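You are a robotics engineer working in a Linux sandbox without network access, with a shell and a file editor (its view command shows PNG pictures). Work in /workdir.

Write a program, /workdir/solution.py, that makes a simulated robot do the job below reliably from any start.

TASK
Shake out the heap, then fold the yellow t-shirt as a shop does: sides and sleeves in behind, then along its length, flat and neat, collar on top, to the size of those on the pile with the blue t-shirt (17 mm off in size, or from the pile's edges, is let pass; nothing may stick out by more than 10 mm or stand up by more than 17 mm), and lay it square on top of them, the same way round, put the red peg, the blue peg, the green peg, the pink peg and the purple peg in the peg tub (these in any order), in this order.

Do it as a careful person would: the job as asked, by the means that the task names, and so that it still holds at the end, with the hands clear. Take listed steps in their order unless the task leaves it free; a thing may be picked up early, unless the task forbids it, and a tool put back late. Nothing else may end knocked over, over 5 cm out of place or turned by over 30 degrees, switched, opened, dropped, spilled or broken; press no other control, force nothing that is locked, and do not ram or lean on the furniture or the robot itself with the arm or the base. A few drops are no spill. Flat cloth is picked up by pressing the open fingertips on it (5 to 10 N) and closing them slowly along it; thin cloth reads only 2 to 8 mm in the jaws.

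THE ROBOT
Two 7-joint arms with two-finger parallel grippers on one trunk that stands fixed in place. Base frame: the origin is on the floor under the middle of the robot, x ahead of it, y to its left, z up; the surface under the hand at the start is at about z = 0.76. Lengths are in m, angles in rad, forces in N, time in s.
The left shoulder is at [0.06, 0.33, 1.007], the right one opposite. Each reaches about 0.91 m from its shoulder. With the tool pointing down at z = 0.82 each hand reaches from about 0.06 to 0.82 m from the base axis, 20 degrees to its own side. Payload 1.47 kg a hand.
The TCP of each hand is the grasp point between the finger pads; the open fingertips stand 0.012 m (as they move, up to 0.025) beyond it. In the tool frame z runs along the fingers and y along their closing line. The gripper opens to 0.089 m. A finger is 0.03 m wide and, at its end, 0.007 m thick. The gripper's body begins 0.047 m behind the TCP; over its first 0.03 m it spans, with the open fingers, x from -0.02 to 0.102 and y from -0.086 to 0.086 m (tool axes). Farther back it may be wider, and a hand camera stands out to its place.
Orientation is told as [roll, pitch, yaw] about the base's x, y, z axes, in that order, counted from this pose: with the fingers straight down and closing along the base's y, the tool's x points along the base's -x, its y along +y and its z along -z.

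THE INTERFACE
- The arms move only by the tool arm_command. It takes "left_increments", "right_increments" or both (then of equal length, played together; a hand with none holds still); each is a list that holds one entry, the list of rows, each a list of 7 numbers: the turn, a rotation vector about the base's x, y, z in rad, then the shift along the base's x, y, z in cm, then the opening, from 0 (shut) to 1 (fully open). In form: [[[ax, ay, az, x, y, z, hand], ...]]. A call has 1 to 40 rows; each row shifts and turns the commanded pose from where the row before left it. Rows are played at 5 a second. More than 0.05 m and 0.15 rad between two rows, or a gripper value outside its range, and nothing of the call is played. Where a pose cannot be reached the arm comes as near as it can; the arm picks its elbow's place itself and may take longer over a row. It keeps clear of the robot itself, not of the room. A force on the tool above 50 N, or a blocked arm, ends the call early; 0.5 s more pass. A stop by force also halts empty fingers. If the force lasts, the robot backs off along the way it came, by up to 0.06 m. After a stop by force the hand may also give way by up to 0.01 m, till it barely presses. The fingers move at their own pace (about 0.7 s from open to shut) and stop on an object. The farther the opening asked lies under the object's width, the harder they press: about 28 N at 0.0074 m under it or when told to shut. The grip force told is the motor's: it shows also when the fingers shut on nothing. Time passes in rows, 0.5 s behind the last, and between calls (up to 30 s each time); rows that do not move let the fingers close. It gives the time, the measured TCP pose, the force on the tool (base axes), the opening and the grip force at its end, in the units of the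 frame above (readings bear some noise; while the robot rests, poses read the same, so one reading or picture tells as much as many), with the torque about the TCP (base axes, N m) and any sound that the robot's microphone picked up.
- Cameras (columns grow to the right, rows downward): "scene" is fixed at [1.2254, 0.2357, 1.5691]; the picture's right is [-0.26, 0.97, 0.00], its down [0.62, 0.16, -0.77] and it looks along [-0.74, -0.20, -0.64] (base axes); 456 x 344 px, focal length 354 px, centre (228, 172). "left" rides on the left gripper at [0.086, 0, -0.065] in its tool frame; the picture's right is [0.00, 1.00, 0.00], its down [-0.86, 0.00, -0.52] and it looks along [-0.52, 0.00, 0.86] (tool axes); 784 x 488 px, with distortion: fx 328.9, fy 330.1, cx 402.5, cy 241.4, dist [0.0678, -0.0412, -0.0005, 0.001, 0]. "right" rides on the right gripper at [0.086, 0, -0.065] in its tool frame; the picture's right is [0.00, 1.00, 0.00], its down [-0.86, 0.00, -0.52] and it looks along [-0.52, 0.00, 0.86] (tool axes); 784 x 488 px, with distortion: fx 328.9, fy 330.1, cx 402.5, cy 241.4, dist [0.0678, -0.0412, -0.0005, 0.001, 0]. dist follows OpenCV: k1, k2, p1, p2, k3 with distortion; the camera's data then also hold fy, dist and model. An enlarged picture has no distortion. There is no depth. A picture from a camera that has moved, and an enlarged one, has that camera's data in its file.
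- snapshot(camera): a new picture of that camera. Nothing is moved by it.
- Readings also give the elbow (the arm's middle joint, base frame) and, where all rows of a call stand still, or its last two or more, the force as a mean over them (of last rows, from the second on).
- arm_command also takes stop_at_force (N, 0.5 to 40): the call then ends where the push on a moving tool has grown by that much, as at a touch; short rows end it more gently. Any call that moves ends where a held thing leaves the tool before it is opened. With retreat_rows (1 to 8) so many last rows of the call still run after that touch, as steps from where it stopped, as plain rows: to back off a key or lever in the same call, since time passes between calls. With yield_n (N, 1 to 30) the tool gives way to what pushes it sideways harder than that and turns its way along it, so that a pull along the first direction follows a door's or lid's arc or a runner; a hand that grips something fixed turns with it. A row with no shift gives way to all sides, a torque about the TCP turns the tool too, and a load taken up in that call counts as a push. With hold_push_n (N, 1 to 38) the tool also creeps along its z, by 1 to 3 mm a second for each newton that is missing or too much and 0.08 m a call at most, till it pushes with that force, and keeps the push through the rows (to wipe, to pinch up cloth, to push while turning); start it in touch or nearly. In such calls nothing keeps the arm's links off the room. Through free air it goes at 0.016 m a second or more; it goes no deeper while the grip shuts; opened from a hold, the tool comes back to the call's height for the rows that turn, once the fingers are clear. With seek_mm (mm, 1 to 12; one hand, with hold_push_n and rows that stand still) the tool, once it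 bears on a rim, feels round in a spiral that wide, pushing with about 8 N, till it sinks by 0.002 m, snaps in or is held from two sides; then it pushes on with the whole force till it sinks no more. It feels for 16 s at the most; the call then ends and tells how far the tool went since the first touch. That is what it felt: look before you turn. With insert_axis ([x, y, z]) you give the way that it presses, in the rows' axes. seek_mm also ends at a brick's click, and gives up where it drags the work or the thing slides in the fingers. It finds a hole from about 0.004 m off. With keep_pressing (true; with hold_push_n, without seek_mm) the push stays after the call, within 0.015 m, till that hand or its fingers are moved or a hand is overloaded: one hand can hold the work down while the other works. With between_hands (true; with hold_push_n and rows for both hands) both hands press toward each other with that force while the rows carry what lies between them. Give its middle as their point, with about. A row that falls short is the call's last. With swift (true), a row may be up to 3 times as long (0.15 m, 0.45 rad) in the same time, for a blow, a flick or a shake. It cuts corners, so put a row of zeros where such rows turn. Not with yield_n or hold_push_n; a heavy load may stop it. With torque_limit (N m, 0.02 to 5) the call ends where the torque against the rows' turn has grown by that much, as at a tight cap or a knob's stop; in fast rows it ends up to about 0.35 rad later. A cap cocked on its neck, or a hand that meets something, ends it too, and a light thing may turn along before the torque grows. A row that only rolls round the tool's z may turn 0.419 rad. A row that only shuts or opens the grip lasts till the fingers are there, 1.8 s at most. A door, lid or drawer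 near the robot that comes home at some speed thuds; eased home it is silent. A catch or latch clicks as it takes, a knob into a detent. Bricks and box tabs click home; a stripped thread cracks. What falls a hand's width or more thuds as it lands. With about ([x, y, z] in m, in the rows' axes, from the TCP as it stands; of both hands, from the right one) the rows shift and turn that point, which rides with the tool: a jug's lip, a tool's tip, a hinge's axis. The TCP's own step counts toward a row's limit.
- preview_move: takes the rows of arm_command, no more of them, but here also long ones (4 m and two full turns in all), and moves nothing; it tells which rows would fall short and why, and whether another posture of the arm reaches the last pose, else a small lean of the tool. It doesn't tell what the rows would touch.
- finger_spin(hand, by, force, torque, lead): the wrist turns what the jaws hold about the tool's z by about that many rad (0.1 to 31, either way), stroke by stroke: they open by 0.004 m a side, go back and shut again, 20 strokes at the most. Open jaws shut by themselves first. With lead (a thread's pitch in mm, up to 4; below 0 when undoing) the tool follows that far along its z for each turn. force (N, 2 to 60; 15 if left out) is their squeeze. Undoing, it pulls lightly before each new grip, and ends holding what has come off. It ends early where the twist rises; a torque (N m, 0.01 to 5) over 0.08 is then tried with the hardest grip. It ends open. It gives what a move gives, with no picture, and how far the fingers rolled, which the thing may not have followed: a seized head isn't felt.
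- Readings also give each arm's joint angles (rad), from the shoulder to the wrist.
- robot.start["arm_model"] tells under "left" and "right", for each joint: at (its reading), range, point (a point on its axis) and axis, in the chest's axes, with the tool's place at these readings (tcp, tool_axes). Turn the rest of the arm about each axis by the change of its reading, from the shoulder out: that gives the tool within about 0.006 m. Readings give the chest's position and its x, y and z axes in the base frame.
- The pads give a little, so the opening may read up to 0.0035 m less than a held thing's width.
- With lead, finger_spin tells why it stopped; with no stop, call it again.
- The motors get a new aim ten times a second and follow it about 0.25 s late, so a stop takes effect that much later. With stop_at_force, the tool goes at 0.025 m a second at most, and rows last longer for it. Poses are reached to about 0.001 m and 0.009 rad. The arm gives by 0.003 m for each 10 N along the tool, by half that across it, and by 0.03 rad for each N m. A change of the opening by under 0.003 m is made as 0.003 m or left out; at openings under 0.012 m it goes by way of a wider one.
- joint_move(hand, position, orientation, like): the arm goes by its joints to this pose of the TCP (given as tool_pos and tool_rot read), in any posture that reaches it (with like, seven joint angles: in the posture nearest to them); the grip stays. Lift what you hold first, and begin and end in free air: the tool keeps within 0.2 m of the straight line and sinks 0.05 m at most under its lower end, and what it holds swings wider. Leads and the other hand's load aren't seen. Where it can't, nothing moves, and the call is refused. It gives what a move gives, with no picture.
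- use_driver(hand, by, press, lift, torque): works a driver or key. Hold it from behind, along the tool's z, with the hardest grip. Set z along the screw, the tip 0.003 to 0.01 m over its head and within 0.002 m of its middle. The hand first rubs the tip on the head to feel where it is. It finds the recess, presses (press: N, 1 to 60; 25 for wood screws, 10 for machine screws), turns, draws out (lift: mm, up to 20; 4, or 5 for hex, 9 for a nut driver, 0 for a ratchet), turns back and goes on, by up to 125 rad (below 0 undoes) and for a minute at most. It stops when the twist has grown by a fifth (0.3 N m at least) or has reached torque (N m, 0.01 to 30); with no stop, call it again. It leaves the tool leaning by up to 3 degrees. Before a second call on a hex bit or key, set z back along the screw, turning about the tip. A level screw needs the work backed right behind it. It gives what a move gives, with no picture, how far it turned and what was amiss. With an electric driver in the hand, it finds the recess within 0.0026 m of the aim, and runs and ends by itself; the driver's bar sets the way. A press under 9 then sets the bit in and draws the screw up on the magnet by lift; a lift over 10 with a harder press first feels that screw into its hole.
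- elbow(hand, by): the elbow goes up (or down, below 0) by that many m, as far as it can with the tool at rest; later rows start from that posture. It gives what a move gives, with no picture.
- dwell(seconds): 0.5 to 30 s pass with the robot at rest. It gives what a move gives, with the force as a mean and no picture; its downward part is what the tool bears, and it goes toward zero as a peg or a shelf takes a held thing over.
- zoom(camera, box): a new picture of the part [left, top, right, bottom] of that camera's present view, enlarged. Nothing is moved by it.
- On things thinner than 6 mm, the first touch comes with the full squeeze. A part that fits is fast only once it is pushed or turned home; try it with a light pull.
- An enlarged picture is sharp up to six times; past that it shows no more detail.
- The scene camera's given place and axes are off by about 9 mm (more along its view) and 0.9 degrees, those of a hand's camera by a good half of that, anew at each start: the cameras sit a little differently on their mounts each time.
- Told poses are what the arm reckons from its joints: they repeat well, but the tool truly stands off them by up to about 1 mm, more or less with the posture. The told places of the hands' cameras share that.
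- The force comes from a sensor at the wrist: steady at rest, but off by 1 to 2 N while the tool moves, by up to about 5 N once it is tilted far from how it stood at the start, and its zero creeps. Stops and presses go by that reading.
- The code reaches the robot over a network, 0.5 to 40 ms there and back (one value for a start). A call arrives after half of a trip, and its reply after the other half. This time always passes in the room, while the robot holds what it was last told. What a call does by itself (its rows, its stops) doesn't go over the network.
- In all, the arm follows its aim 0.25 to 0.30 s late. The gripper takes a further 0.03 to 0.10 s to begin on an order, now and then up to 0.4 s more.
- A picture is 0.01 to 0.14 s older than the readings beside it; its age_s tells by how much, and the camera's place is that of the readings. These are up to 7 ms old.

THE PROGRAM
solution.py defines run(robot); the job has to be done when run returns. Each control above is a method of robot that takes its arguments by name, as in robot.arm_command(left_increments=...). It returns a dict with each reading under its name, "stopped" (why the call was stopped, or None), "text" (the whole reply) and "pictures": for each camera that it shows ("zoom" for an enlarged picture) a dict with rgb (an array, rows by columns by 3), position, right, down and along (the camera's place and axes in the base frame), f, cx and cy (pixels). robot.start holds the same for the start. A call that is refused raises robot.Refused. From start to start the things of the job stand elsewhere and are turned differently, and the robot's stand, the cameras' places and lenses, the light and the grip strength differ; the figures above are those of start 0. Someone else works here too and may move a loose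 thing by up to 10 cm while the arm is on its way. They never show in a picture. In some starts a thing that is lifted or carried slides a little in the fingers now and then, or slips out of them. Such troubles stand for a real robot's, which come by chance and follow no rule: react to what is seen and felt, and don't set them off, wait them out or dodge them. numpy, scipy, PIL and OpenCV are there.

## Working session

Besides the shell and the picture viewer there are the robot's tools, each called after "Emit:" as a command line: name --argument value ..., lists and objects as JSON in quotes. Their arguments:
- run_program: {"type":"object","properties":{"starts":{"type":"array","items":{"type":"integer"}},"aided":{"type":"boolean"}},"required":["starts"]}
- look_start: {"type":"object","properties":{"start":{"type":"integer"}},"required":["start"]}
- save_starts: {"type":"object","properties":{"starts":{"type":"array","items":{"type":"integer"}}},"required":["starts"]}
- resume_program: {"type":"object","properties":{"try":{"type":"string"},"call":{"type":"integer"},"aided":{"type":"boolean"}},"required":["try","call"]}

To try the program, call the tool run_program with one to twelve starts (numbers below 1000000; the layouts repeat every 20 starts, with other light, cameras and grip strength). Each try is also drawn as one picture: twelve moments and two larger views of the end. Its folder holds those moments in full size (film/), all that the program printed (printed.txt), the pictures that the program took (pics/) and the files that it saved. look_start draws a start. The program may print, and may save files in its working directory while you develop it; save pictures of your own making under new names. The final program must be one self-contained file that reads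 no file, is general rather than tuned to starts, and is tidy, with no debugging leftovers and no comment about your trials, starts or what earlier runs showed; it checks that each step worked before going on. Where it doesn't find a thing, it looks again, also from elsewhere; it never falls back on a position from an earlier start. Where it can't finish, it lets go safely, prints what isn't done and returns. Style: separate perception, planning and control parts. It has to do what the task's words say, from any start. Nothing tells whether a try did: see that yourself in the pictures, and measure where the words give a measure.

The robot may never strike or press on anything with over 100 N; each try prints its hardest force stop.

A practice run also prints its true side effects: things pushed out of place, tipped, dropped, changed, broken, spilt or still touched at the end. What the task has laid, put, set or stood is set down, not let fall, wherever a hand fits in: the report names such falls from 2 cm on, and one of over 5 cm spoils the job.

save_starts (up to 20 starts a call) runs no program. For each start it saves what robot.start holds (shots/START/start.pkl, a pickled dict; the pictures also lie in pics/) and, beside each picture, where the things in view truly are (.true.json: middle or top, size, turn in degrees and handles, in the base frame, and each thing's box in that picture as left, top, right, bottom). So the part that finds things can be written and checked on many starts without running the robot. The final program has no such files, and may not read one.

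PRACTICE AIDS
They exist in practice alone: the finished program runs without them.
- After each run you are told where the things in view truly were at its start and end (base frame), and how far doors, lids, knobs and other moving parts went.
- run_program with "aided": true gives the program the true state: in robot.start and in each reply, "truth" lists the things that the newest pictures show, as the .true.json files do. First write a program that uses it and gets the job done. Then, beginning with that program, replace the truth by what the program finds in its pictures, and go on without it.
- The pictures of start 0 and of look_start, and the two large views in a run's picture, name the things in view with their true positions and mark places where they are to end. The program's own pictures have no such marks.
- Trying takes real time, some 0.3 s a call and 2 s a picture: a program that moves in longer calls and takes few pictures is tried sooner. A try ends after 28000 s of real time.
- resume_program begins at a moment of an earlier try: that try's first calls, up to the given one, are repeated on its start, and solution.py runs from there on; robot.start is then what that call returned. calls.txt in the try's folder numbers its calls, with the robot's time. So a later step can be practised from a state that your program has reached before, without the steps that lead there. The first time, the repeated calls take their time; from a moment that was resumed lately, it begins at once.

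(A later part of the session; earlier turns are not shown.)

```bash
cd /workdir; cat src/f_move.py src/g_look.py
```

```text
# ---------------------------------------------------------------- control


class Arms:
    """Moves the two hands between poses, and raises Trouble when a move does not end as planned."""

    def __init__(self, robot):
        self.robot = robot
        self.reading = dict(robot.start)
        self.pose = {}
        self.mount = {camera: np.zeros(6) for camera in (*HANDS, 'scene')}
        self.white = {camera: np.ones(3) for camera in self.mount}
        for hand in HANDS:
            position = self.reading[f'{hand}_tool_pos']
            yaw = free_yaw(hand, position) + SIDE[hand] * np.degrees(self.reading[f'{hand}_joint angles'][6])
            shut = self.reading[f'{hand}_gripper_force'] > 5
            self.pose[hand] = make_pose(position, yaw, 0.0 if shut else self.gap(hand))
        self._read(self.reading)

    def _read(self, reply):
        self.reading.update(reply)
        for hand, before in self.pose.items():
            turn = Rotation.from_euler('xyz', self.reading[f'{hand}_tool_rot'])
            down = vec(0, 0, -1)
            along = turn.apply(down)
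            lean = unit(np.cross(down, along)) * np.arccos(np.clip(along @ down, -1, 1))
            yaw = nearest_angle((Rotation.from_rotvec(-lean) * turn).as_rotvec()[2], before[6], 2 * np.pi)
            self.pose[hand] = np.r_[self.reading[f'{hand}_tool_pos'], lean, yaw, before[7]]

    def gap(self, hand):
        return self.reading[f'{hand}_finger_gap']

    def fingertips(self, hand):
        return self.pose[hand][:3] + tool_axes(self.pose[hand])[:, 2] * finger_length(self.gap(hand))

    def holds(self, hand):
        return self.pose[hand][7] == 0 and self.gap(hand) > 0.0009

    def check_hold(self, hands=HANDS):
        for hand in hands:
            if not self.holds(hand):
                raise Trouble(f'the {hand} hand is empty')

    def play(self, rows, **options):
        """Plays rows of poses; returns why they were stopped, if they were."""
        for first in range(0, len(next(iter(rows.values()))), 40):
            increments, goals = {}, {}
            for hand, poses in rows.items():
                poses = [self.pose[hand]] + poses[first:first + 40]
                increments[f'{hand}_increments'] = [[
                    [*Rotation.from_matrix(tool_axes(b) @ tool_axes(a).T).as_rotvec().round(6).tolist(),
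                     *((b - a)[:3] * 100).round(5).tolist(), float(np.clip(b[7] / FULL_GAP, 0, 1))]
                    for a, b in zip(poses, poses[1:])]]
                goals[hand] = poses[-1]
            try:
                reply = self.robot.arm_command(**increments, **options)
            except self.robot.Refused as refusal:
                raise Trouble(f'a move was refused: {refusal}')
            for hand, goal in goals.items():
                self.pose[hand] = np.r_[goal[:6], (self.pose[hand][6] + goal[6]) / 2, goal[7]]
            self._read(reply)
            if reply['stopped']:
                return reply['stopped']
        return None

    def move(self, step=0.045, turn=0.14, settle=0, **waypoints):
        """Takes the named hands through their waypoints together."""
        waypoints = {hand: w if isinstance(w, list) else [w] for hand, w in waypoints.items()}
        for _ in range(2):
            rows = interpolate(self.pose, waypoints, step, turn)
            stopped = self.play({hand: poses + poses[-1:] * settle for hand, poses in rows.items()})
            if stopped:
                raise Trouble(stopped)
            short = [hand for hand, w in waypoints.items() if norm(self.pose[hand][:3] - w[-1][:3]) > 0.008]
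            if not short:
                return
            for hand in short:
                self.raise_elbow(hand, always=True)
            waypoints = {hand: w[-1:] for hand, w in waypoints.items()}
        raise Trouble(f'the {short[0]} hand fell short of its goal')

    def raise_elbow(self, hand, always=False):
        """Brings an elbow that has drifted sideways back up, where the joints have most room."""
        if always or abs(self.reading[f'{hand}_joint angles'][2]) > 0.4:
            try:
                self._read(self.robot.elbow(hand=hand, by=0.2))
            except self.robot.Refused:
                pass

    def take_posture(self, hand, pose, elbow, wrist):
        """Goes to a pose by the joints, with the elbow up and both it and the wrist bent about as given."""
        angles = Rotation.from_matrix(tool_axes(pose) @ TOOL_DOWN).as_euler('xyz')
        roll = SIDE[hand] * (pose[6] - np.radians(free_yaw(hand, pose)))
        posture = [-SIDE[hand] * np.radians(azimuth(hand, pose)), -0.3, 0.0, elbow, 0.0, wrist, roll]
        try:
            reply = self.robot.joint_move(hand=hand, position=pose[:3].tolist(), orientation=angles.tolist(),
                                          like=[float(angle) for angle in posture])
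            self.pose[hand][6] = pose[6]
            self._read(reply)
        except self.robot.Refused as refusal:
            note('joint_move refused', refusal)
        self.move(**{hand: pose})

    def level_wrist(self, hand, pose):
        self.take_posture(hand, pose, 2.6, -0.7)

    def straighten(self, hand):
        """Brings an arm that is high over the table back to its plain posture."""
        self.raise_elbow(hand)
        joints = self.reading[f'{hand}_joint angles']
        if abs(joints[2]) > 1.0 or abs(joints[4]) > 1.3:
            self.take_posture(hand, self.pose[hand].copy(), 2.3, 1.0)

    def shot(self, camera):
        return self.robot.snapshot(camera=camera)['pictures'][camera]

    def picture(self, camera):
        return Picture(self.shot(camera), self.mount[camera], self.white[camera])

    def touch_down(self, hand, depth):
        """Lowers a hand gently until it meets something; tells whether it did."""
        rows = interpolate(self.pose, {hand: [altered(self.pose[hand], (0, 0, -depth))]}, 0.004, 0.1)
        return bool(self.play(rows, stop_at_force=4))

    def pinch(self, pinches, clearance=0.06):
        """Presses the fingertips on the cloth and draws them together along it."""
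        self.move(**{hand: [hover(hand, p.pose, clearance), altered(p.pose, (0, 0, 0.008))]
                     for hand, p in pinches.items()})
        count = max(int((p.pose[7] - 0.0125) / 0.0045) for p in pinches.values()) + 1
        rows = {}
        for hand, p in pinches.items():
            start = self.pose[hand]
            rows[hand] = [start] * 4
            for gap in [*np.linspace(start[7], 0.0125, count + 1)[1:], 0.0]:
                share = 1 - gap / start[7]
                rows[hand].append(altered(start, (p.shift + (0, 0, 0.001)) * share, gap))
        stopped = self.play(rows, hold_push_n=7)
        if stopped:
            raise Trouble(stopped)
        for hand in pinches:
            if self.gap(hand) < 0.0017:
                raise Trouble(f'the {hand} hand missed the cloth')

    def shake(self):
        rows = {hand: [altered(self.pose[hand], (0, 0, -dip)) for dip in (0.07, 0.07, 0, 0) * 2]
                for hand in HANDS}
        stopped = self.play(rows, swift=True)
        if stopped:
            raise Trouble(stopped)

    def release(self, away, hands=HANDS, gap=0.03):
        """Opens the hands so that only the finger on the side away from the cloth moves, and lifts them off."""
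        rows = {}
        for hand in hands:
            start = self.pose[hand]
            opening = [altered(start, vec(*away, 0) * (g - 0.005) / 2, g) for g in (0.014, 0.022, gap, gap)]
            back = -tool_axes(start)[:, 2]
            rows[hand] = opening + [altered(opening[-1], back * rise) for rise in (0.015, 0.035, 0.06)]
        stopped = self.play(rows)
        if stopped:
            raise Trouble(stopped)


# ---------------------------------------------------------------- the job: looking round


class Lookout:
    """Takes the cameras to where they see the table, and keeps what holds for the whole job."""

    def __init__(self, arms):
        self.arms = arms
        self.edge = None
        self.limit = None
        self.pile_level = None

    def survey(self):
        """Views the table from several places, to calibrate the hand cameras and find the room to work in."""
        arms = self.arms
        spots = {'left': [(0.42, 0.30, 0.47), (0.60, 0.22, 0.36), (0.45, 0.20, 0.50)],
                 'right': [(0.45, -0.28, 0.47), (0.60, -0.17, 0.36), (0.45, -0.20, 0.50)]}
        start = dict(arms.pose)
        shots = {hand: [arms.shot(hand)] for hand in HANDS}
        arms.move(**{hand: altered(start[hand], (0, 0, max(0, 1.15 - start[hand][2])), FULL_GAP) for hand in HANDS})
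        for index, (share, tilt) in enumerate(((0.5, 31), (0.75, 15), (1.0, 31))):
            poses = {}
            for hand in HANDS:
                x, y, height = spots[hand][index]
                yaw = (1 - share) * np.degrees(start[hand][6]) + share * 180 * SIDE[hand]
                poses[hand] = camera_pose(vec(x, y, TABLE_Z + height), yaw, tilt)
            arms.move(settle=1, **poses)
            for hand in HANDS:
                shots[hand].append(arms.shot(hand))
                arms.raise_elbow(hand)
        for hand in HANDS:
            arms.mount[hand] = calibrate_mount(shots[hand])
            arms.white[hand] = table_white(shots[hand][-1], vec(*spots[hand][-1][:2]))
        arms.white['scene'] = table_white(arms.robot.start['pictures']['scene'], vec(0.52, 0.15))
        self.edge = find_table_edge(Picture(shots['left'][1], arms.mount['left'], arms.white['left']))
        picture = Picture(shots['right'][-1], arms.mount['right'], arms.white['right'])
        self.limit = find_free_limit(picture, self.edge)
        centre = find_blue_shirt(picture, self.edge, TABLE_Z + 0.03).centre
        pictures = [self.view_from('right', centre + (-0.03, dy), 0.33) for dy in (-0.06, 0.06)]
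        self.pile_level = find_pile_level(pictures, self.edge)

    def view_from(self, hand, spot, height):
        """A picture straight down from over a spot."""
        self.arms.move(settle=1, **{hand: self.way_up(hand, spot, height)})
        return self.arms.picture(hand)

    def way_up(self, hand, spot, height):
        pose = self.arms.pose[hand]
        return [hover(hand, pose, max(0.0, TABLE_Z + 0.15 - pose[2])),
                camera_pose(vec(*spot, TABLE_Z + height), 180 * SIDE[hand])]

    def stand_clear(self, left_y=None):
        """Lifts both hands to where they look down on the table."""
        spots = {'left': self.limit + 0.22 if left_y is None else left_y, 'right': -0.22}
        self.arms.move(settle=1, **{hand: self.way_up(hand, vec(self.edge + 0.14, spots[hand]), 0.5) for hand in HANDS})
        for hand in HANDS:
            self.arms.straighten(hand)

    def cloth(self, z, left_y=None):
        """The yellow shirt from above; where it is not before the left arm, it is looked for to either side."""
        for y in (left_y, 0.45, 0.1):
            self.stand_clear(y)
            try:
                return find_cloth(self.arms.picture('left'), self.edge, z)
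            except Trouble:
                pass
        return find_cloth(self.arms.picture('right'), self.edge, z)

    def pile(self):
        """The pile, seen from close above it."""
        rough = find_blue_shirt(self.view_from('right', vec(self.edge + 0.14, -0.22), 0.5), self.edge, self.pile_level)
        return find_pile(self.view_from('right', rough.centre - (0.02, 0), 0.36), self.edge, self.pile_level)
```

```bash
cd /workdir; cat src/h_job.py src/z_run.py dev/main.py dev/harness.py
```

```text
# ---------------------------------------------------------------- the job: the t-shirt


class ShirtJob:
    """Brings the shirt step by step from a heap to the pile, choosing each step from a new look at it."""

    def __init__(self, arms, look):
        self.arms, self.look = arms, look
        self.size = look.pile()
        self.folds = 0
        self.steps = []

    def run(self):
        """Tells whether the shirt has come to lie folded on the pile."""
        while len(self.steps) < 22:
            try:
                if self.advance(self.look.cloth(TABLE_Z + 0.004 + 0.003 * self.folds, None if self.steps else 0.4)):
                    return True
            except Trouble as trouble:
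                note('TROUBLE', trouble)
                self.steps.append('trouble')
                self.let_go()
        return False

    def advance(self, cloth):
        collar = find_collar(cloth)
        sides, face_up = [], False
        if self.steps and collar.neck_error < 0.0023 and abs(collar.half_width - NECK_HALF) < 0.007:
            sides = [side for side in (find_side(cloth, collar, sign) for sign in (1, -1)) if side]
            face_up = lies_face_up(cloth, collar.frame)
        note('STATE', self.folds, 'area', cloth.area, 'neck', collar.neck_error, collar.half_width, 'up', face_up, [(s.sign, s.clean, round(s.error, 4)) for s in sides])
        if face_up and self.folds == 2 and (ends := plan_length_fold(cloth, collar, self.size)):
            self.steps.append('stack')
            return self.stack(ends)
        if face_up and self.folds > 0 and (fold := plan_second_fold(cloth, collar, sides, self.size.width)):
            self.steps.append('second fold')
            self.fold_second_side(*fold)
            return False
        self.folds = 0
        if face_up and (fold := plan_first_fold(collar, sides, self.size.width)):
            self.steps.append('first fold')
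            self.fold_first_side(*fold, collar)
        elif self.steps[-3:] != ['side'] * 3 and (ends := plan_side_hold(cloth, collar, sides)):
            self.steps.append('side')
            self.spread_from_side(ends, collar)
        elif self.steps and self.steps[-2:] != ['hem'] * 2 and (ends := plan_hem_hold(cloth)):
            self.steps.append('hem')
            self.spread_from_hem(ends)
        else:
            tip = plan_pick_up(cloth, self.steps.count('shake'))
            self.steps.append('shake')
            self.hang_from(cloth.within(tip, 0.022))
            self.take_low_end()
            self.shake_and_spread()
        return False

    # -- shaking out

    def hang_from(self, spot):
        """Picks the shirt up at a spot and lets it hang from the left hand."""
        arms = self.arms
        note('HANG', spot)
        arms.level_wrist('right', self.side_view(SHOULDER['right'][:2] + 0.7 * heading(10), 0, TABLE_Z + 0.38))
        arms.pinch({'left': plan_pinch('left', spot, free_yaw('left', spot), 0.05)}, clearance=0.12)
        place = vec(self.look.edge + 0.14, 0.25)
        yaw = free_yaw('left', place)
        arms.move(left=[hover('left', arms.pose['left'], 0.1),
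                        reaching('left', vec(*place, TABLE_Z + 0.36), yaw, 0, tilts=range(20, 86))])
        arms.move(step=0.03, settle=3, left=reaching('left', vec(*place, TABLE_Z + 0.68), yaw, 0, tilts=[62]),
                  right=self.side_view(place, 0, TABLE_Z + 0.34))
        arms.check_hold(['left'])

    @staticmethod
    def side_view(place, swing, height):
        """The right hand's pose for seeing the end of a cloth that hangs over a place, down to a height."""
        way = azimuth('right', place) + swing
        return camera_pose(vec(*(place - 0.26 * heading(way)), height + 0.11), way - 180, 80)

    def sight_low_end(self, holder):
        picture = self.arms.picture('right')
        return picture.origin, find_low_end(picture, holder)

    def take_low_end(self):
        """Grips the lowest end of the hanging shirt with the right hand."""
        arms = self.arms
        holder = arms.fingertips('left')
        way = azimuth('right', holder)
        origin, ray = self.sight_low_end(holder)
        height = origin[2] + ray[2] * norm(holder[:2] - origin[:2]) / norm(ray[:2])
        for _ in range(2):
            sights = []
            for swing in (28, 0):
                pose = self.side_view(holder[:2], swing, max(height, TABLE_Z + 0.14))
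                if abs(arms.reading['right_joint angles'][2]) > 1.2:
                    arms.level_wrist('right', pose)
                arms.move(settle=2, right=pose)
                sights += self.sight_low_end(holder)
            end, miss = closest_approach(*sights)
            note('low end', end, 'from holder', end - holder, 'miss', miss, 'gap', arms.gap('left'))
            if norm(end[:2] - holder[:2]) > 0.15 or end[2] < TABLE_Z + 0.1:
                continue
            grip = make_pose(end + (0, 0, 0.022 + abs(miss) / 2), way - 180, FULL_GAP, 88, way)
            arms.move(step=0.035, right=[altered(grip, -0.09 * vec(*heading(way), 0)), grip])
            arms.move(right=altered(arms.pose['right'], gap=0.0))
            if arms.holds('right'):
                return
            arms.move(right=altered(grip, -0.09 * vec(*heading(way), 0)))
        raise Trouble('the right hand missed the low end')

    def shake_and_spread(self):
        """Stretches the shirt between the hands, shakes it and trails it down on to the table."""
        arms, edge = self.arms, self.look.edge
        length = norm(arms.fingertips('left') - arms.pose['right'][:3]) - 0.005
        note('length', length, arms.gap('left'), arms.gap('right'))
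        low = self.look.limit + max(0.03, 0.24 - length / 2)

        def pair(x, z):
            return {'left': reaching('left', vec(edge + x, low + length, TABLE_Z + z), 170, 0),
                    'right': reaching('right', vec(edge + x, low, TABLE_Z + z), -120, 0)}

        way = azimuth('right', arms.pose['right'])
        upright = make_pose(arms.pose['right'][:3] + vec(*(-0.08 * heading(way)), 0.04), way - 180, 0, 15, way)
        beside = upright[:3] + 0.9 * length * unit(vec(0.1, 0.8, 0.6))
        arms.move(left=[reaching('left', beside, 170, 0, tilts=range(35, 86)), pair(0.09, 0.46)['left']],
                  right=[upright, pair(0.09, 0.46)['right']])
        arms.shake()
        path = [pair(0.05, 0.36), pair(0.07, 0.28), pair(0.31, 0.05), pair(0.36, 0.04)]
        arms.move(**{hand: [poses[hand] for poses in path] for hand in HANDS})
        arms.move(**{hand: altered(arms.pose[hand], gap=0.05) for hand in HANDS})

    def let_go(self):
        """Lowers whatever cloth is in the hands on to the free part of the table and opens them."""
        arms, edge, middle = self.arms, self.look.edge, self.look.limit + 0.22
        high = [hand for hand in HANDS if arms.holds(hand) and arms.pose[hand][2] > TABLE_Z + 0.07]
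        try:
            for hand in HANDS:
                if high and hand not in high:
                    arms.move(**{hand: altered(arms.pose[hand], gap=0.05)})
                    arms.move(**{hand: self.look.way_up(hand, vec(edge + 0.12, 0.2 + 0.42 * SIDE[hand]), 0.5)})
            waypoints = {}
            for hand in high:
                y = middle + (0.13 * SIDE[hand] if len(high) == 2 else 0)
                yaw = free_yaw(hand, vec(edge + 0.25, y))
                height = max(arms.pose[hand][2], TABLE_Z + 0.3)
                waypoints[hand] = [hover(hand, arms.pose[hand], height - arms.pose[hand][2]),
                                   reaching(hand, vec(edge + 0.14, y, height - 0.05), yaw, 0),
                                   reaching(hand, vec(edge + 0.33, y, TABLE_Z + 0.06), yaw, 0)]
            if waypoints:
                arms.move(**waypoints)
        except Trouble as trouble:
            note('TROUBLE in let_go', trouble)
        arms.play({hand: [altered(arms.pose[hand], gap=max(0.05, arms.pose[hand][7]))] for hand in HANDS})

    # -- holding a line of the shirt

    def take(self, hold, gap=0.04, anchor=(0, 0)):
        self.arms.pinch(hold.pinches(gap, anchor=anchor))
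        hold.set_ends({hand: self.arms.fingertips(hand)[:2] for hand in HANDS})
        note('TAKE', self.steps[-1], hold.ends['left'], hold.ends['right'], 'span', hold.span, 'gaps', self.arms.gap('left'), self.arms.gap('right'))

    def lift(self, hold, centre, angle, height):
        self.arms.move(**hold.path([(hold.centre, hold.angle, TABLE_Z + 0.05),
                                    ((hold.centre + centre) / 2, (hold.angle + angle) / 2, TABLE_Z + 0.65 * height),
                                    (centre, angle, TABLE_Z + height)]))
        self.arms.check_hold()

    def trail(self, hold, lay, hang):
        """Lays the hanging shirt down by drawing it over the table, and lets go of it."""
        def stations(*steps):
            return hold.path([(lay.end - lay.way * back, lay.angle, TABLE_Z + height) for back, height in steps])

        self.arms.move(step=0.035, settle=3, **stations((hang, hang + 0.03)))
        self.arms.check_hold()
        self.arms.move(step=0.035, **stations((hang, hang - 0.01), (0.08, 0.06), (0.025, 0.015), (0.0, 0.008)))
        self.arms.release(lay.way)

    def spread_from_hem(self, ends):
        """Shakes the shirt by its hem and lays it out with the collar toward the robot."""
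        edge, middle = self.look.edge, self.look.limit + 0.21
        hold = LineHold(ends, vec(edge + 0.25, middle), 90)
        self.take(hold)
        self.lift(hold, vec(edge + 0.12, middle), 90, 0.52)
        self.arms.shake()
        self.trail(hold, Lay(vec(edge + 0.435, middle), 90, vec(1, 0)), 0.41)

    def spread_from_side(self, ends, collar):
        """Shakes the shirt by one side and lays it out face up, so that the other side lies smooth."""
        edge, middle = self.look.edge, self.look.limit + 0.22
        hold = LineHold(ends, vec(edge + 0.22, middle), 90)
        self.take(hold)
        hold.span += np.clip(0.36 - hold.span, 0, 0.02)
        top = vec(edge + 0.16, middle, TABLE_Z + 0.45)
        self.lift(hold, top[:2], 90, top[2] - TABLE_Z)
        self.arms.shake()
        forward = -1 if hangs_facing(self.arms.picture('scene'), top, vec(0, 1)) else 1
        note('forward', forward)
        self.trail(hold, plan_lay(edge, self.look.limit, collar_side(ends, collar), forward, 0.375), 0.36)

    # -- folding

    def fold_first_side(self, ends, outward, collar):
        """Lifts the shirt by the fold line and lays it down over the side that hangs from that line."""
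        collar_at = collar_side(ends, collar)
        forward = np.sign(normal(ends['right'] - ends['left']) @ outward)
        lay = plan_lay(self.look.edge, self.look.limit, collar_at, forward, 0.305, 90 - 12 * collar_at)
        hold = LineHold(ends, lay.end, lay.angle)
        self.take(hold, anchor=-outward)
        self.lift(hold, lay.end - 0.32 * lay.way, lay.angle, 0.35)
        self.trail(hold, lay, 0.32)
        self.folds = 1

    def fold_second_side(self, ends, outward):
        """Lifts the fold line just far enough for the side to swing in under it."""
        hold = LineHold(ends, (ends['left'] + ends['right']) / 2, 90)
        self.take(hold, anchor=-outward)

        def stations(*steps):
            return hold.path([(hold.centre - outward * back, hold.angle, TABLE_Z + height) for back, height in steps])

        self.arms.move(step=0.03, settle=2, **stations((0.015, 0.04), (0.09, 0.125), (0.135, 0.145)))
        self.arms.check_hold()
        self.arms.move(step=0.025, **stations((0.075, 0.06), (0.025, 0.015), (0.0, 0.008)))
        self.arms.release(outward)
        self.folds = 2

    def stack(self, ends):
        """Lifts the strip by its middle and lays it on the pile, the hem's half under the collar's."""
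        arms = self.arms
        pile = self.look.pile()
        top = self.look.pile_level + 0.011
        ahead = -pile.frame.down
        end, angle = pile.frame.at(pile.length - 0.02, 0), bearing(ahead) + 90
        note('PILE', pile.frame.at(pile.length / 2, 0), bearing(ahead), pile.length, pile.width, top)

        def stations(*steps):
            return [(end + ahead * back, angle, top + height) for back, height in steps]

        hold = LineHold(ends, end, angle)
        self.take(hold, gap=0.05)
        arms.move(step=0.03, settle=3, **hold.path([(hold.centre, hold.angle, TABLE_Z + 0.05),
                                                    (hold.centre, 0.75 * hold.angle + 0.25 * angle, TABLE_Z + 0.29),
                                                    *stations((0.245, 0.255))]))
        arms.check_hold()
        note('gaps', arms.gap('left'), arms.gap('right')); arms.robot.zoom(camera='scene', box=[70, 60, 270, 250])
        arms.move(step=0.025, **hold.path(stations((0.24, 0.225), (0.215, 0.175), (0.07, 0.06), (0.02, 0.022), (0.0, 0.016))))
        arms.release(-ahead)
        self.folds = 0
        self.look.stand_clear()
        picture = self.look.view_from('right', pile.frame.at(pile.length / 2, 0) - (0.02, 0), 0.36)
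        misfit = misfit_on_pile(find_cloth(picture, self.look.edge, top + 0.01), pile)
        note('MISFIT', misfit)
        inspect(self, pile, top)
        return True


def run(robot):
    arms = Arms(robot)
    look = Lookout(arms)
    undone = ['folding the t-shirt on to the pile', 'putting the pegs in the tub']
    try:
        look.survey()
        note('SURVEY', look.edge, look.limit, look.pile_level, arms.mount['left'], arms.mount['right'])
        if ShirtJob(arms, look).run():
            undone = [f'putting the {name} peg in the tub' for name in PegJob(arms, look).run()]
        look.stand_clear()
    except Trouble as trouble:
        print(f'Stopped: {trouble}')
    for step in undone:
        print(f'Not done: {step}')

def inspect(job, pile, top):
    arms = job.arms; c = pile.frame.at(pile.length / 2, 0)
    arms.robot.zoom(camera='scene', box=[100, 140, 210, 230])
    arms.move(settle=1, right=camera_pose(vec(c[0] - 0.0, c[1] + 0.27, top + 0.09), -270, 88)) if 0 else None
    arms.move(settle=1, left=[camera_pose(vec(c[0], 0.2, top + 0.3), 90, 60), camera_pose(vec(c[0], c[1] + 0.3, top + 0.1), 90, 88)])
    arms.shot('left')
    job.look.stand_clear()

_run = run
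def run(robot):
    _run(Spy(robot))

import time as _time
_state = {'n': 0, 't': 0.0, 't0': _time.time()}
def note(*a):
    a = [np.round(x, 4) if isinstance(x, (np.ndarray, float, np.floating)) else x for x in a]
    with open('notes.txt', 'a') as f: print(f"#{_state['n']} [{_state['t']:.0f}s r{_time.time()-_state['t0']:.0f}]", *a, file=f)
class Spy:
    def __init__(s, r): s._r = r; s.start = r.start; s.Refused = r.Refused; s.truth = {}
    def __getattr__(s, name):
        def call(**k):
            o = getattr(s._r, name)(**k); _state['n'] += 1; _state['t'] = o.get('time', _state['t'])
            for t in o.get('truth', []) if name == 'snapshot' else []:
                s.truth[t['name']] = t
                if t['name'].startswith('yellow'): note('   T', k.get('camera'), {a: b for a, b in t.items() if a not in ('name', 'box')})
            if name == 'snapshot' and o.get('truth'):
                import json
                with open('truth.jsonl', 'a') as f: print(json.dumps({'n': _state['n'], 'cam': k['camera'], 'pos': [float(x) for x in o['pictures'][k['camera']]['position']], 'truth': o['truth']}), file=f)
            if name in ('arm_command', 'elbow', 'joint_move'):
                note('   .', name[:3], *[f"{h[0]} {np.round(np.array(o[h+'_tool_pos'])*1000).astype(int)} g{o[h+'_finger_gap']*1000:.1f} F{o[h+'_ft_force']} q{np.round(o[h+'_joint angles'],1)}" for h in HANDS])
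            if o.get('stopped'): note('   STOP', o['stopped'])
            for l in o['text'].split('\n'):
                if 'reach' in l or 'sound' in l or 'heard' in l: note('   !', l)
            return o
        return call
```

```bash
cd /workdir; cat src/c_things.py src/i_pegs.py; cat dev/mock.py dev/t_mock.py dev/kin.py
```

```text
# ---------------------------------------------------------------- perception: pile, pegs and tub

Box = namedtuple('Box', 'centre angle length width')


def bounding_box(points):
    """The least rectangle round some points; the angle is that of its length."""
    centre, size, angle = cv2.minAreaRect((points * 1000).astype(np.float32))
    return Box(vec(*centre) / 1000, angle + 90 * (size[1] > size[0]), max(size) / 1000, min(size) / 1000)


def right_half(picture, edge, z):
    return TopView(picture, (edge - 0.02, -0.62), (edge + 0.56, 0.12), z)


def find_blue_shirt(picture, edge, z):
    view = right_half(picture, edge, z)
    found = pieces(opened(has_hue(view.colours, PILE_HUES), 3), 15000)
    if not found:
        raise Trouble('the blue t-shirt is not in view')
    return Shape(view, found[0])


def find_pile_level(pictures, edge):
    """The height of the blue t-shirt's outline, from two pictures taken side by side above it."""
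    z = TABLE_Z + 0.03
    sights = []
    for picture in pictures:
        sights += picture.origin, unit(vec(*find_blue_shirt(picture, edge, z).centre, z) - picture.origin)
    return float(closest_approach(*sights)[0][2])


def find_pile(picture, edge, z):
    """The blue t-shirt as a panel whose origin is at its collar."""
    shape = find_blue_shirt(picture, edge, z)
    box = bounding_box(shape.outline)
    ways = [heading(box.angle), -heading(box.angle)]
    collar_end = min(ways, key=lambda way: ((shape.view.points[shape.mask] - box.centre) @ way
                                            > box.length / 2 - 0.02).sum())
    return fit_panel(shape, -collar_end)


def find_tub(picture, edge):
    view = right_half(picture, edge, TABLE_Z + TUB_HEIGHT)
    found = pieces(opened(has_hue(view.colours, TUB_HUES), 3), 700)
    if not found or found[0].sum() < 3000:
        raise Trouble('the peg tub is not in view')
    middle = view.points[found[0]].mean(0)
    points = [view.points[piece] for piece in found]
    return bounding_box(np.vstack([part for part in points if norm(part.mean(0) - middle) < 0.1]))


def find_pegs(picture, edge, z=TABLE_Z + 0.016):
    """The pegs in view, by colour."""
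    view = right_half(picture, edge, z)
    pegs = {}
    for name, hues in PEG_HUES.items():
        mask = opened(closed(has_hue(view.colours, hues), 7), 3)
        boxes = [bounding_box(view.points[piece]) for piece in pieces(mask, 450)]
        boxes = [box for box in boxes if 0.055 < box.length < 0.1 and 0.01 < box.width < 0.032]
        if boxes:
            pegs[name] = min(boxes, key=lambda box: abs(box.length - PEG_LENGTH))
    return pegs


def shows_in_tub(picture, tub, name):
    """Whether some of a peg is seen within the tub's rim."""
    view = TopView(picture, tub.centre - 0.1, tub.centre + 0.1, TABLE_Z + TUB_HEIGHT)
    inside = np.abs(Frame(tub.centre, heading(tub.angle)).of(view.points)).max(0) < tub.width / 2
    return opened(inside & has_hue(view.colours, PEG_HUES[name]), 3).sum() > 60


# ---------------------------------------------------------------- the job: the pegs


class PegJob:
    """Puts the pegs in the tub with the right hand."""

    def __init__(self, arms, look):
        self.arms, self.look = arms, look
        self.stowed = set()

    def run(self):
        """Returns the colours of the pegs that are not in the tub."""
        spots = [(0.3, -0.24), (0.3, -0.1), (0.2, -0.33), (0.33, -0.3)]
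        for attempt in range(8):
            x, y = spots[attempt % len(spots)]
            try:
                picture = self.look.view_from('right', vec(self.look.edge + x, y), 0.45)
                tub = find_tub(picture, self.look.edge)
                loose = {name: peg for name, peg in find_pegs(picture, self.look.edge).items()
                         if not is_in_tub(tub, peg.centre)}
                self.stowed |= {name for name in PEG_HUES if shows_in_tub(picture, tub, name)}
                self.stowed -= set(loose)
                note('PEGS', list(loose), self.stowed, tub)
                if self.stowed == set(PEG_HUES):
                    break
                for name, peg in loose.items():
                    self.take(name, peg)
                    tub = self.stow(name, tub)
            except Trouble as trouble:
                note('TROUBLE', trouble)
                self.let_go()
        return sorted(set(PEG_HUES) - self.stowed)

    def take(self, name, peg):
        arms = self.arms
        for _ in range(3):
            arms.move(settle=1, right=peg_pose(peg.centre, peg.angle, TABLE_Z + 0.1, 0.04))
            aimed, peg = peg, find_pegs(arms.picture('right'), self.look.edge).get(name)
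            note('peg', name, aimed, peg)
            if peg is None:
                raise Trouble(f'the {name} peg is not where it was')
            if norm(peg.centre - aimed.centre) < 0.02:
                break
        arms.move(right=peg_pose(peg.centre, peg.angle, TABLE_Z + 0.03, 0.04))
        arms.touch_down('right', 0.033)
        note('touch', arms.fingertips('right'))
        above = altered(arms.pose['right'], (0, 0, 0.0035))
        arms.move(right=[above, altered(above, gap=0.0)])
        note('gap', arms.gap('right'))
        arms.move(right=hover('right', arms.pose['right'], 0.1))
        if arms.gap('right') < 0.007:
            raise Trouble(f'the {name} peg is not in the hand')

    def stow(self, name, tub):
        """Sets the held peg down in the tub; returns the tub as it was last seen."""
        arms = self.arms
        for _ in range(3):
            arms.move(settle=1, right=peg_pose(tub.centre, 90, TABLE_Z + 0.13, 0.0))
            aimed, tub = tub, find_tub(arms.picture('right'), self.look.edge)
            note('tub', aimed, tub)
            if norm(tub.centre - aimed.centre) < 0.015:
                break
        arms.check_hold(['right'])
        spot, angle = place_in_tub(tub, len(self.stowed))
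        arms.move(right=[peg_pose(spot, angle, TABLE_Z + height, 0.0) for height in (0.09, TUB_HEIGHT + 0.012)])
        arms.touch_down('right', TUB_HEIGHT + 0.012)
        note('set', arms.fingertips('right'), arms.gap('right'))
        if arms.fingertips('right')[2] > TABLE_Z + TUB_HEIGHT - 0.006:
            raise Trouble('the way into the tub is blocked')
        loosened = altered(arms.pose['right'], (0, 0, 0.001), arms.gap('right') + 0.01)
        arms.move(right=loosened)
        arms.move(settle=1, right=[altered(loosened, (0, 0, 0.06)), peg_pose(tub.centre, 90, TABLE_Z + 0.13, 0.04)])
        if shows_in_tub(arms.picture('right'), tub, name):
            self.stowed.add(name)
        return tub

    def let_go(self):
        """Sets a peg that is still in the hand down on the table, and lifts the hand."""
        arms = self.arms
        try:
            if arms.holds('right'):
                spot = vec(self.look.edge + 0.25, self.look.limit + 0.03)
                arms.move(right=[hover('right', arms.pose['right'], 0.06), peg_pose(spot, 90, TABLE_Z + 0.13, 0.0),
                                 peg_pose(spot, 90, TABLE_Z + 0.03, 0.0)])
                arms.touch_down('right', 0.033)
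            arms.move(right=altered(arms.pose['right'], gap=0.035))
        except Trouble as trouble:
            note('TROUBLE in let_go', trouble)
import sys,pickle,copy,os; sys.path.insert(0,'/workdir'); sys.path.insert(0,'/workdir/dev')
import numpy as np, cv2
from scipy.spatial.transform import Rotation as Rot
from util import load, project
from kin import K,R0
class Refused(Exception): pass
def segdist(a,b,c,d):
    t=np.linspace(0,1,12)[:,None]; P=a+(b-a)*t; Q=c+(d-c)*t
    return np.linalg.norm(P[:,None]-Q[None],axis=2).min()
def capsules(h,q):
    t,R,P,A=K[h].fk(q); z=R[:,2]; x=R[:,0]; y=R[:,1]
    top=t-0.247*z
    return [('upper',P[1],P[3],0.06),('fore1',P[3],P[5]+0.22*A[4]*np.sign((P[3]-P[5])@A[4]),0.055),('fore',P[5]+0.22*A[4]*np.sign((P[3]-P[5])@A[4]),P[5],0.05),('wrist',P[5],top,0.045),('body',top,t-0.09*z,0.04),('palm',t-0.08*z+0.03*y,t-0.08*z-0.03*y,0.035),('cam',t-0.15*z+0.03*x,t-0.075*z+0.085*x,0.022),('fing',t-0.05*z,t+0.01*z,0.018)]
class Mock:
    Refused=Refused
    def __init__(s,start=0,tex='runs/003_start0/pics/029_left.png',err=np.zeros(6),verbose=False):
        s.start=pickle.load(open(f'/workdir/shots/{start}/start.pkl','rb')); s.d={k:v for k,v in s.start.items() if k not in('pictures','arm_model')}
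        s.tex=load('/workdir/'+tex); s.err=err; s.v=verbose; s.n=0
        s.p={h:np.array(s.d[h+'_tool_pos']) for h in K}; s.R={h:Rot.from_euler('xyz',s.d[h+'_tool_rot']).as_matrix()@R0 for h in K}
        s.q={h:np.array(s.d[h+'_joint angles']) for h in K}; s.g={h:1.0 for h in K}; s.t=0; s.rays=None
    def out(s):
        s.n+=1
        for h in K:
            s.d[h+'_tool_pos']=list(s.p[h]); s.d[h+'_tool_rot']=list(Rot.from_matrix(s.R[h]@R0).as_euler('xyz')); s.d[h+'_joint angles']=list(s.q[h])
            s.d[h+'_finger_gap']=max(0.003,s.g[h]*0.089)
        s.d.update(time=s.t,stopped=None,text='',pictures={}); return dict(s.d)
    def arm_command(s,swift=False,**k):
        rows={h:k[h+'_increments'][0] for h in K if h+'_increments' in k}; n=len(next(iter(rows.values()))); assert all(len(r)==n for r in rows.values()) and n<=40
        worst={}; near=(1,)
        for i in range(n):
            for h,r in rows.items():
                r=np.array(r[i]); m=3 if swift else 1
                assert np.linalg.norm(r[:3])<=0.15*m and np.linalg.norm(r[3:6])<=5*m and 0<=r[6]<=1,(h,i,r)
                s.p[h]=s.p[h]+r[3:6]/100; s.R[h]=Rot.from_rotvec(r[:3]).as_matrix()@s.R[h]; s.g[h]=r[6]
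                q=s.q[h].copy(); q[2]*=0.9
                s.q[h],e=K[h].ik(s.p[h],s.R[h],q,25)
                if e>0.004: worst[h]=f'{i} {e:.3f} {s.p[h].round(2)} {s.q[h].round(1)}'
            near=min(near,min((segdist(a[1],a[2],b[1],b[2])-a[3]-b[3],a[0],b[0],i) for a in capsules('left',s.q['left']) for b in capsules('right',s.q['right'])))
        s.t+=n*0.2+0.5
        if worst: print(f'#{s.n+1} IK',worst)
        if near[0]<0.02: print(f'#{s.n+1} NEAR {near[0]:.3f}',*near[1:])
        if s.v: print(f'#{s.n+1} {s.t:.1f}',*[f'{h[0]} {s.p[h].round(3)} {s.q[h].round(1)}' for h in rows])
        return s.out()
    def elbow(s,hand,by):
        for _ in range(20):
            q=s.q[hand].copy(); q[2]*=0.7; s.q[hand],e=K[hand].ik(s.p[hand],s.R[hand],q)
        s.t+=1; return s.out()
    def joint_move(s,hand,position,orientation,like):
        s.p[hand]=np.array(position); s.R[hand]=Rot.from_euler('xyz',orientation).as_matrix()@R0; s.q[hand],e=K[hand].ik(s.p[hand],s.R[hand],like); s.t+=3
        if s.v: print('jm',s.q[hand].round(2),e)
        return s.out()
    def dwell(s,seconds): s.t+=seconds; return s.out()
    def snapshot(s,camera):
        o=s.out(); pic=dict(s.start['pictures'][camera])
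        if camera!='scene':
            R=s.R[camera]; A=R@np.array([[0,1,0],[-0.857,0,-0.515],[-0.515,0,0.857]]).T; A=Rot.from_matrix(A).as_matrix(); c=s.p[camera]+R@[0.086,0,-0.065]
            pic.update(position=c,right=A[:,0],down=A[:,1],along=A[:,2])
            H,W=pic['rgb'].shape[:2]; uv=np.dstack(np.meshgrid(np.arange(W)+.5,np.arange(H)+.5)).reshape(-1,1,2)
            n=cv2.undistortPoints(uv,np.array([[pic['f'],0,pic['cx']],[0,pic['fy'],pic['cy']],[0,0,1]]),np.array(pic['dist'])).reshape(H,W,2)
            c2=c+A@s.err[:3]; A2=A@Rot.from_rotvec(s.err[3:]).as_matrix()
            d=np.dstack([n,np.ones((H,W))])@A2.T; P=c2+d*((0.76-c2[2])/np.minimum(d[...,2],-1e-3))[...,None]
            m=project(s.tex,P).astype(np.float32)-0.5; im=cv2.remap(s.tex['rgb'],m[...,0],m[...,1],cv2.INTER_LINEAR)
            if camera=='right' and s.g['left']==0 and s.p['left'][2]>1.3:
                im[:]=(180,165,160); t=s.p['left']; a=A[:,0]*0.07
                cv2.fillPoly(im,[project(pic,np.array([t-[0,0,0.3]+a,t-[0,0,0.48],t-[0,0,0.3]-a])).astype(np.int32)],(200,140,50))
            pic['rgb']=im
        o['pictures']={camera:pic}; return o
if __name__=='__main__':
    import solution
    os.chdir('/tmp'); open('notes.txt','w')
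    m=Mock(int(sys.argv[1]),*sys.argv[2:3],err=np.array([0.003,-0.004,0.002,0.006,-0.005,0.004]),verbose='V' in os.environ); solution.run(m)
    print(*[l for l in open('notes.txt') if '   . ' not in l],sep='')
import sys; sys.path.insert(0,'/workdir/dev'); sys.path.insert(0,'/workdir')
from mock import *
from t_collar import *
os.chdir('/tmp'); open('notes.txt','w')
V='V' in os.environ
m=Mock(0,tex='runs/014_start100/pics/017_right.png',verbose=V); m.zoom=lambda **k: m.out()
arms=S.Arms(m); look=S.Lookout(arms); look.edge=0.3; look.limit=-0.038; look.pile_level=0.791
arms.white['right']=S.vec(180,174,168); arms.white['scene']=S.vec(190,180,175)
look.stand_clear(); job=S.ShirtJob(arms,look); print(job.size[1:])
def tr(name,f):
    print('==',name)
    try: look.stand_clear()
    except S.Trouble as e: print(e)
    t=m.t
    try: f()
    except S.Trouble as e: print('TROUBLE',e)
job.steps=['x']
for f,folds in (('014_start100/pics/078',0),('014_start117/pics/049',0),('009_start0/pics/094',0),('014_start110/pics/050',0),('015_start100/pics/066',0),('015_start100/pics/077',1),('016_start100/pics/091',2)):
    job.folds=folds; c=cloth_of(f'/workdir/runs/{f}_left.png'); tr(f,lambda: job.advance(c))
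for at in (1,-1):
  for fw in (1,-1):
    lay=S.plan_lay(0.3,-0.038,at,fw,0.305,90-12*at); print(at,fw)
    c=lay.end-0.078*lay.way; up=at*S.heading(lay.angle)
    e={'left':lay.end-0.17*lay.way+0.18*S.heading(lay.angle),'right':lay.end-0.17*lay.way-0.18*S.heading(lay.angle)}
    col=S.Collar(S.Frame(c+0.23*up,-up),0,0,0)
    x=0.46 if fw<0 else 0.57
    tr('fold1',lambda: job.fold_first_side({'left':S.vec(x,0.36),'right':S.vec(x,0.0)},S.vec(fw,0),col))
    tr('fold2',lambda: job.fold_second_side(e,-lay.way))
    tr('stack',lambda: job.stack({'left':c+0.073*S.normal(up),'right':c-0.073*S.normal(up)}))
    print([ (h,round(np.degrees(S.norm(p.pose[3:6]))),round(np.degrees(p.pose[6]))) for h,p in S.LineHold({'left':c+0.073*S.normal(up),'right':c-0.073*S.normal(up)},S.vec(0.36,-0.22),90).pinches(0.05).items()])

import numpy as np, pickle
from scipy.spatial.transform import Rotation as Rot
R0=np.diag([-1.0,1,-1])
def rot(roll=0,pitch=0,yaw=0): return Rot.from_euler('xyz',[roll,pitch,yaw],degrees=True).as_matrix()@R0
def rod(a,t):
    K=np.array([[0,-a[2],a[1]],[a[2],0,-a[0]],[-a[1],a[0],0]])
    return np.eye(3)+np.sin(t)*K+(1-np.cos(t))*K@K
class Kin:
    def __init__(s,m,chest):
        s.q0=np.array(m['at']); s.rng=np.array(m['range']); s.pt=np.array(m['point'])+chest
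        s.ax=np.array(m['axis']); s.ax/=np.linalg.norm(s.ax,axis=1)[:,None]
        s.tcp=np.array(m['tcp'])+chest; s.R=Rot.from_matrix(np.array(m['tool_axes']).T).as_matrix()
    def fk(s,q):
        R=np.eye(3); t=np.zeros(3); P=[];A=[]
        for i in range(7):
            P.append(R@s.pt[i]+t); A.append(R@s.ax[i])
            r=rod(s.ax[i],q[i]-s.q0[i]); t=R@(s.pt[i]-r@s.pt[i])+t; R=R@r
        return R@s.tcp+t,R@s.R,np.array(P),np.array(A)
    def ik(s,p,R,q,it=60):
        q=np.array(q,float)
        for _ in range(it):
            t,Rt,P,A=s.fk(q)
            e=np.r_[p-t,0.3*Rot.from_matrix(R@Rt.T).as_rotvec()]
            if np.linalg.norm(e)<2e-4: break
            J=np.vstack([np.cross(A,t-P).T,0.3*A.T])
            dq=J.T@np.linalg.solve(J@J.T+1e-3*np.eye(6),e)
            dq*=min(1,0.4/np.abs(dq).max())
            q=np.clip(q+dq,s.rng[:,0],s.rng[:,1])
        return q,np.linalg.norm(e)
d=pickle.load(open('/workdir/shots/0/start.pkl','rb'))
K={h:Kin(d['arm_model'][h],np.array(d['chest position'])) for h in ('left','right')}
```

```bash
cd /workdir; cat dev/idx.py dev/states.py dev/t_collar.py dev/util.py dev/vv.py dev/show.py; ls runs | tail -30; cp -r src src_017
```

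```text
import sys,re,json,functools; sys.path.insert(0,'/workdir')
from dev.vv import *
@functools.lru_cache(None)
def index(r):
    """call number -> picture file, for snapshots and zooms"""
    calls=[l.split() for l in open(r+'/calls.txt')]
    ns=[int(c[0]) for c in calls if c[3] in ('snapshot','zoom')]
    fs=[f for f in pics(r) if not os.path.basename(f).startswith('000')]
    if len(ns)!=len(fs): print('mismatch',r,len(ns),len(fs))
    return dict(zip(ns,fs))
def marks(r,word):
    return [(int(m.group(1)),m.group(2)) for m in re.finditer(r'#(\d+) \[[^\]]*\] +('+word+r'.*)',open(r+'/notes.txt').read())]
def at(r,n):
    ix=index(r); return ix[max(k for k in ix if k<=n)]
def runs(tag): return sorted(glob.glob(f'/workdir/runs/{tag}_*'))
import sys; sys.path.insert(0,'/workdir')
from dev.idx import *
from dev.t_collar import *
def states(r):
    """(call, file, state text, following notes) of each look"""
    txt=[l for l in open(r+'/notes.txt') if '   . ' not in l and '   T ' not in l]
    out=[]
    for l in txt:
        m=re.match(r'#(\d+) \[[^\]]*\] +(.*)',l)
        if not m: continue
        if m.group(2).startswith('STATE'): out.append([int(m.group(1)),at(r,int(m.group(1))),m.group(2),[]])
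        elif out: out[-1][3].append(m.group(2))
    return out
def edge_of(r): return float(marks(r,'SURVEY')[0][1].split()[1])
def kind(s):
    for l in s[3]:
        if l.startswith('HANG'): return 'shake'
        if l.startswith('TAKE'): return l.split()[1]
    return '-'
def nums(l): return [float(x) for x in re.findall(r'-?\d+\.\d*(?:e-?\d+)?',l)]
def thumb(r,s,k=0.42,y=(-0.12,0.56)):
    e=edge_of(r); c=cloth_of(s[1],e); im=draw(c); ex=''
    for l in s[3]:
        if l.startswith('HANG'): cv2.circle(im,px(c,nums(l)[:2]),9,(255,0,0),3)
        if l.startswith('TAKE'):
            v=nums(l); cv2.circle(im,px(c,v[:2]),9,(255,0,0),3); cv2.circle(im,px(c,v[2:4]),9,(0,0,255),3)
        if l.startswith('length'): ex=' L%d'%(nums(l)[0]*1000)
    return fin(c,im,f"{r[-3:]}#{s[0]} {kind(s)}{ex}",k,y)
if __name__=='__main__':
    tag=sys.argv[1]; ims=[]; N=int(sys.argv[2])
    for r in runs(tag):
        if len(sys.argv)>3 and r[-3:] not in sys.argv[3:]: continue
        row=[]
        for s in states(r)[:N]:
            try: row.append(thumb(r,s,1900/N/680))
            except S.Trouble as e: print(e)
        ims+=row+[row[0]*0]*(N-len(row))
    save('/tmp/a.png',tile(ims,N,1950))
import sys,time; sys.path.insert(0,'/workdir')
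from dev.vv import *
import solution as S
def pic_of(f,mount=np.zeros(6),edge=0.3):
    p=load(f); return S.Picture(p,mount,S.table_white(p,S.vec(edge+0.2,0.2 if 'right' not in os.path.basename(f) else -0.2)))
def cloth_of(f,edge=0.30): return S.find_cloth(pic_of(f,edge=edge),edge)
def draw(c): return np.clip(c.view.colours*200,0,255).astype(np.uint8).copy()
def px(c,p): q=(np.asarray(p)-c.view.low)/c.view.step; return (int(round(q[1])),int(round(q[0])))
def fin(c,im,txt,k=0.55,y=(-0.1,0.6)):
    a=int((y[0]-c.view.low[1])/c.view.step); b=int((y[1]-c.view.low[1])/c.view.step)
    im=cv2.resize(im[::-1,a:b][:,::-1],None,fx=k,fy=k,interpolation=cv2.INTER_AREA); im=np.ascontiguousarray(im)
    for i,t in enumerate(txt.split('\n')): cv2.putText(im,t,(3,14+14*i),0,0.42,(0,0,0),3); cv2.putText(im,t,(3,14+14*i),0,0.42,(0,255,0),1)
    return im
def annotate(f,edge=0.3,k=0.45,c=None):
    c=c or cloth_of(f,edge); im=draw(c); txt=f"{f.split('/')[-3][:3]}_{f.split('/')[-3][9:]}/{os.path.basename(f)[:3]} a{c.area*1e3:.0f}"
    for a,b in S.find_stitched_edges(c): cv2.line(im,px(c,a),px(c,b),(0,0,255),3)
    if c.area>0.035:
        q=S.find_collar(c); txt+=f"\nn{q.neck_error*1e3:.1f} s{q.shoulder_error[1]*1e3:.1f} {q.shoulder_error[-1]*1e3:.1f} h{q.half_width*1e3:.0f}"
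        if q.neck_error<0.0025:
            txt+=' UP' if S.lies_face_up(c,q.frame) else ''
            for a,b in (((0,-q.half_width),(0,q.half_width)),((0,0),(0.1,0))): cv2.line(im,px(c,q.frame.at(*a)),px(c,q.frame.at(*b)),(255,0,0),2)
            for s in (1,-1):
                d=S.find_side(c,q,s)
                if d is not None:
                    cv2.circle(im,px(c,d.tip),6,(255,0,255),2); txt+=f"\n{s}: L{S.norm(d.tip-q.frame.at(0,s*q.half_width))*1e3:.0f} e{d.error*1e3:.1f} {'clean' if d.clean else ''}"
                    if d.clean: cv2.line(im,px(c,q.frame.at(0.048,s*0.095)),px(c,d.frame.at(0.408,s*0.09)),(255,255,255),2)
    return fin(c,im,txt,k)
if __name__=='__main__':
    ims=[]
    for r in sorted(glob.glob('/workdir/runs/0[01]*'))[:24]:
        if r.split('/')[-1][:3] in ('007','010','012','013'): continue
        for f in overviews(r)[(3 if '014' in r else 0):]:
            try: ims.append(annotate(f,0.2 if '114' in r else 0.3))
            except S.Trouble as e: print(f,e)
    print(len(ims)); save('/tmp/a.png',tile(ims[-30:],6,1900))
import json, pickle, numpy as np, cv2
def load(path):
    p=json.load(open(path.replace('.png','.json')))
    p={k:(np.array(v) if isinstance(v,list) else v) for k,v in p.items()}
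    p['rgb']=cv2.imread(path)[:,:,::-1].copy()
    return p
def project(pic,P):
    d=np.asarray(P,float)-pic['position']
    z=d@pic['along']; zz=np.where(z>1e-3,z,1e-3)
    x=d@pic['right']/zz; y=d@pic['down']/zz
    bad=z<=1e-3
    if pic.get('dist') is not None:
        k1,k2,p1,p2,k3=pic['dist']; r2=x*x+y*y
        bad=bad|(r2>2.3)
        s=1+k1*r2+k2*r2*r2+k3*r2**3
        x,y=x*s+2*p1*x*y+p2*(r2+2*x*x), y*s+p1*(r2+2*y*y)+2*p2*x*y
    u=pic['f']*x+pic['cx']; v=pic.get('fy',pic['f'])*y+pic['cy']
    return np.stack([np.where(bad,-1e4,u),np.where(bad,-1e4,v)],-1)
def ortho(pic,x0=0.15,x1=0.95,y0=-0.5,y1=0.9,res=0.001,z=0.76):
    # image: up=+x, left=+y
    xs=np.arange(x1,x0,-res); ys=np.arange(y1,y0,-res)
    X,Y=np.meshgrid(xs,ys,indexing='ij')
    uv=project(pic,np.stack([X,Y,np.full_like(X,z)],-1)).astype(np.float32)
    return cv2.remap(pic['rgb'],uv[...,0]-0.5,uv[...,1]-0.5,cv2.INTER_CUBIC)
def grid(im,x0,x1,y0,y1,res,step=0.1):
    im=np.ascontiguousarray(im)
    for x in np.arange(np.ceil(x0/step)*step,x1,step):
        for y in np.arange(np.ceil(y0/step)*step,y1,step):
            cv2.drawMarker(im,(int(round((y1-y)/res)),int(round((x1-x)/res))),(0,160,255),cv2.MARKER_CROSS,7,1)
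        cv2.putText(im,f'{x:.2f}',(0,int((x1-x)/res)+4),0,0.4,(255,0,0),1)
    for y in np.arange(np.ceil(y0/step)*step,y1,step):
        cv2.putText(im,f'{y:.2f}',(int((y1-y)/res)-14,12),0,0.4,(255,0,0),1)
    return im
def save(path,rgb): cv2.imwrite(path,np.ascontiguousarray(rgb[:,:,::-1]))
import sys; sys.path.insert(0,'/workdir')
from dev.show import *
def overviews(r,cam='left'): return [f for f in pics(r,cam) if load(f)['along'][2]<-0.97 and load(f)['position'][2]>1.05]
def crop(f,box=(130,60,456,344),k=2.0):
    im=load(f)['rgb'][box[1]:box[3],box[0]:box[2]]; return lab(cv2.resize(im,None,fx=k,fy=k,interpolation=cv2.INTER_CUBIC),os.path.basename(f)[:-4])
import sys,glob,os; sys.path.insert(0,'/workdir/dev')
from util import *
def last(n=1): return sorted(glob.glob('/workdir/runs/*'),key=os.path.getmtime)[-n:]
def pics(run,c='*'): return [f for f in sorted(glob.glob(f'{run}/pics/*_{c}.png'))]
def tile(ims,cols,w=None):
    h=max(i.shape[0] for i in ims); W=max(i.shape[1] for i in ims)
    ims=[cv2.copyMakeBorder(np.ascontiguousarray(i),0,h-i.shape[0],0,W-i.shape[1],cv2.BORDER_CONSTANT) for i in ims]
    while len(ims)%cols: ims.append(ims[0]*0)
    out=np.vstack([np.hstack(ims[i:i+cols]) for i in range(0,len(ims),cols)])
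    if w and out.shape[1]>w: out=cv2.resize(out,(w,int(out.shape[0]*w/out.shape[1])),interpolation=cv2.INTER_AREA)
    return out
def lab(im,t):
    im=np.ascontiguousarray(im); cv2.putText(im,t,(40,im.shape[0]-8),0,0.6,(0,0,0),3); cv2.putText(im,t,(40,im.shape[0]-8),0,0.6,(0,255,0),1); return im
def top(f,B=(0.27,0.80,-0.08,0.48,0.001),z=0.762): return lab(grid(ortho(load(f),*B,z=z),*B),f.split('/')[-3][4:]+'/'+os.path.basename(f)[:-4])
def raw(f,w=560):
    im=load(f)['rgb']; return lab(cv2.resize(im,(w,int(im.shape[0]*w/im.shape[1])),interpolation=cv2.INTER_AREA if w<im.shape[1] else cv2.INTER_CUBIC),os.path.basename(f)[:-4])
005_start0
006_start0
007_start0
008_start0
009_start0
010_start0
012_start0
013_start0
014_start100
014_start101
014_start102
014_start103
014_start110
014_start113
014_start114
014_start117
015_start100
016_start100
017_start120
017_start121
017_start122
017_start123
017_start124
017_start125
017_start126
017_start127
017_start128
017_start129
017_start133
017_start134
```

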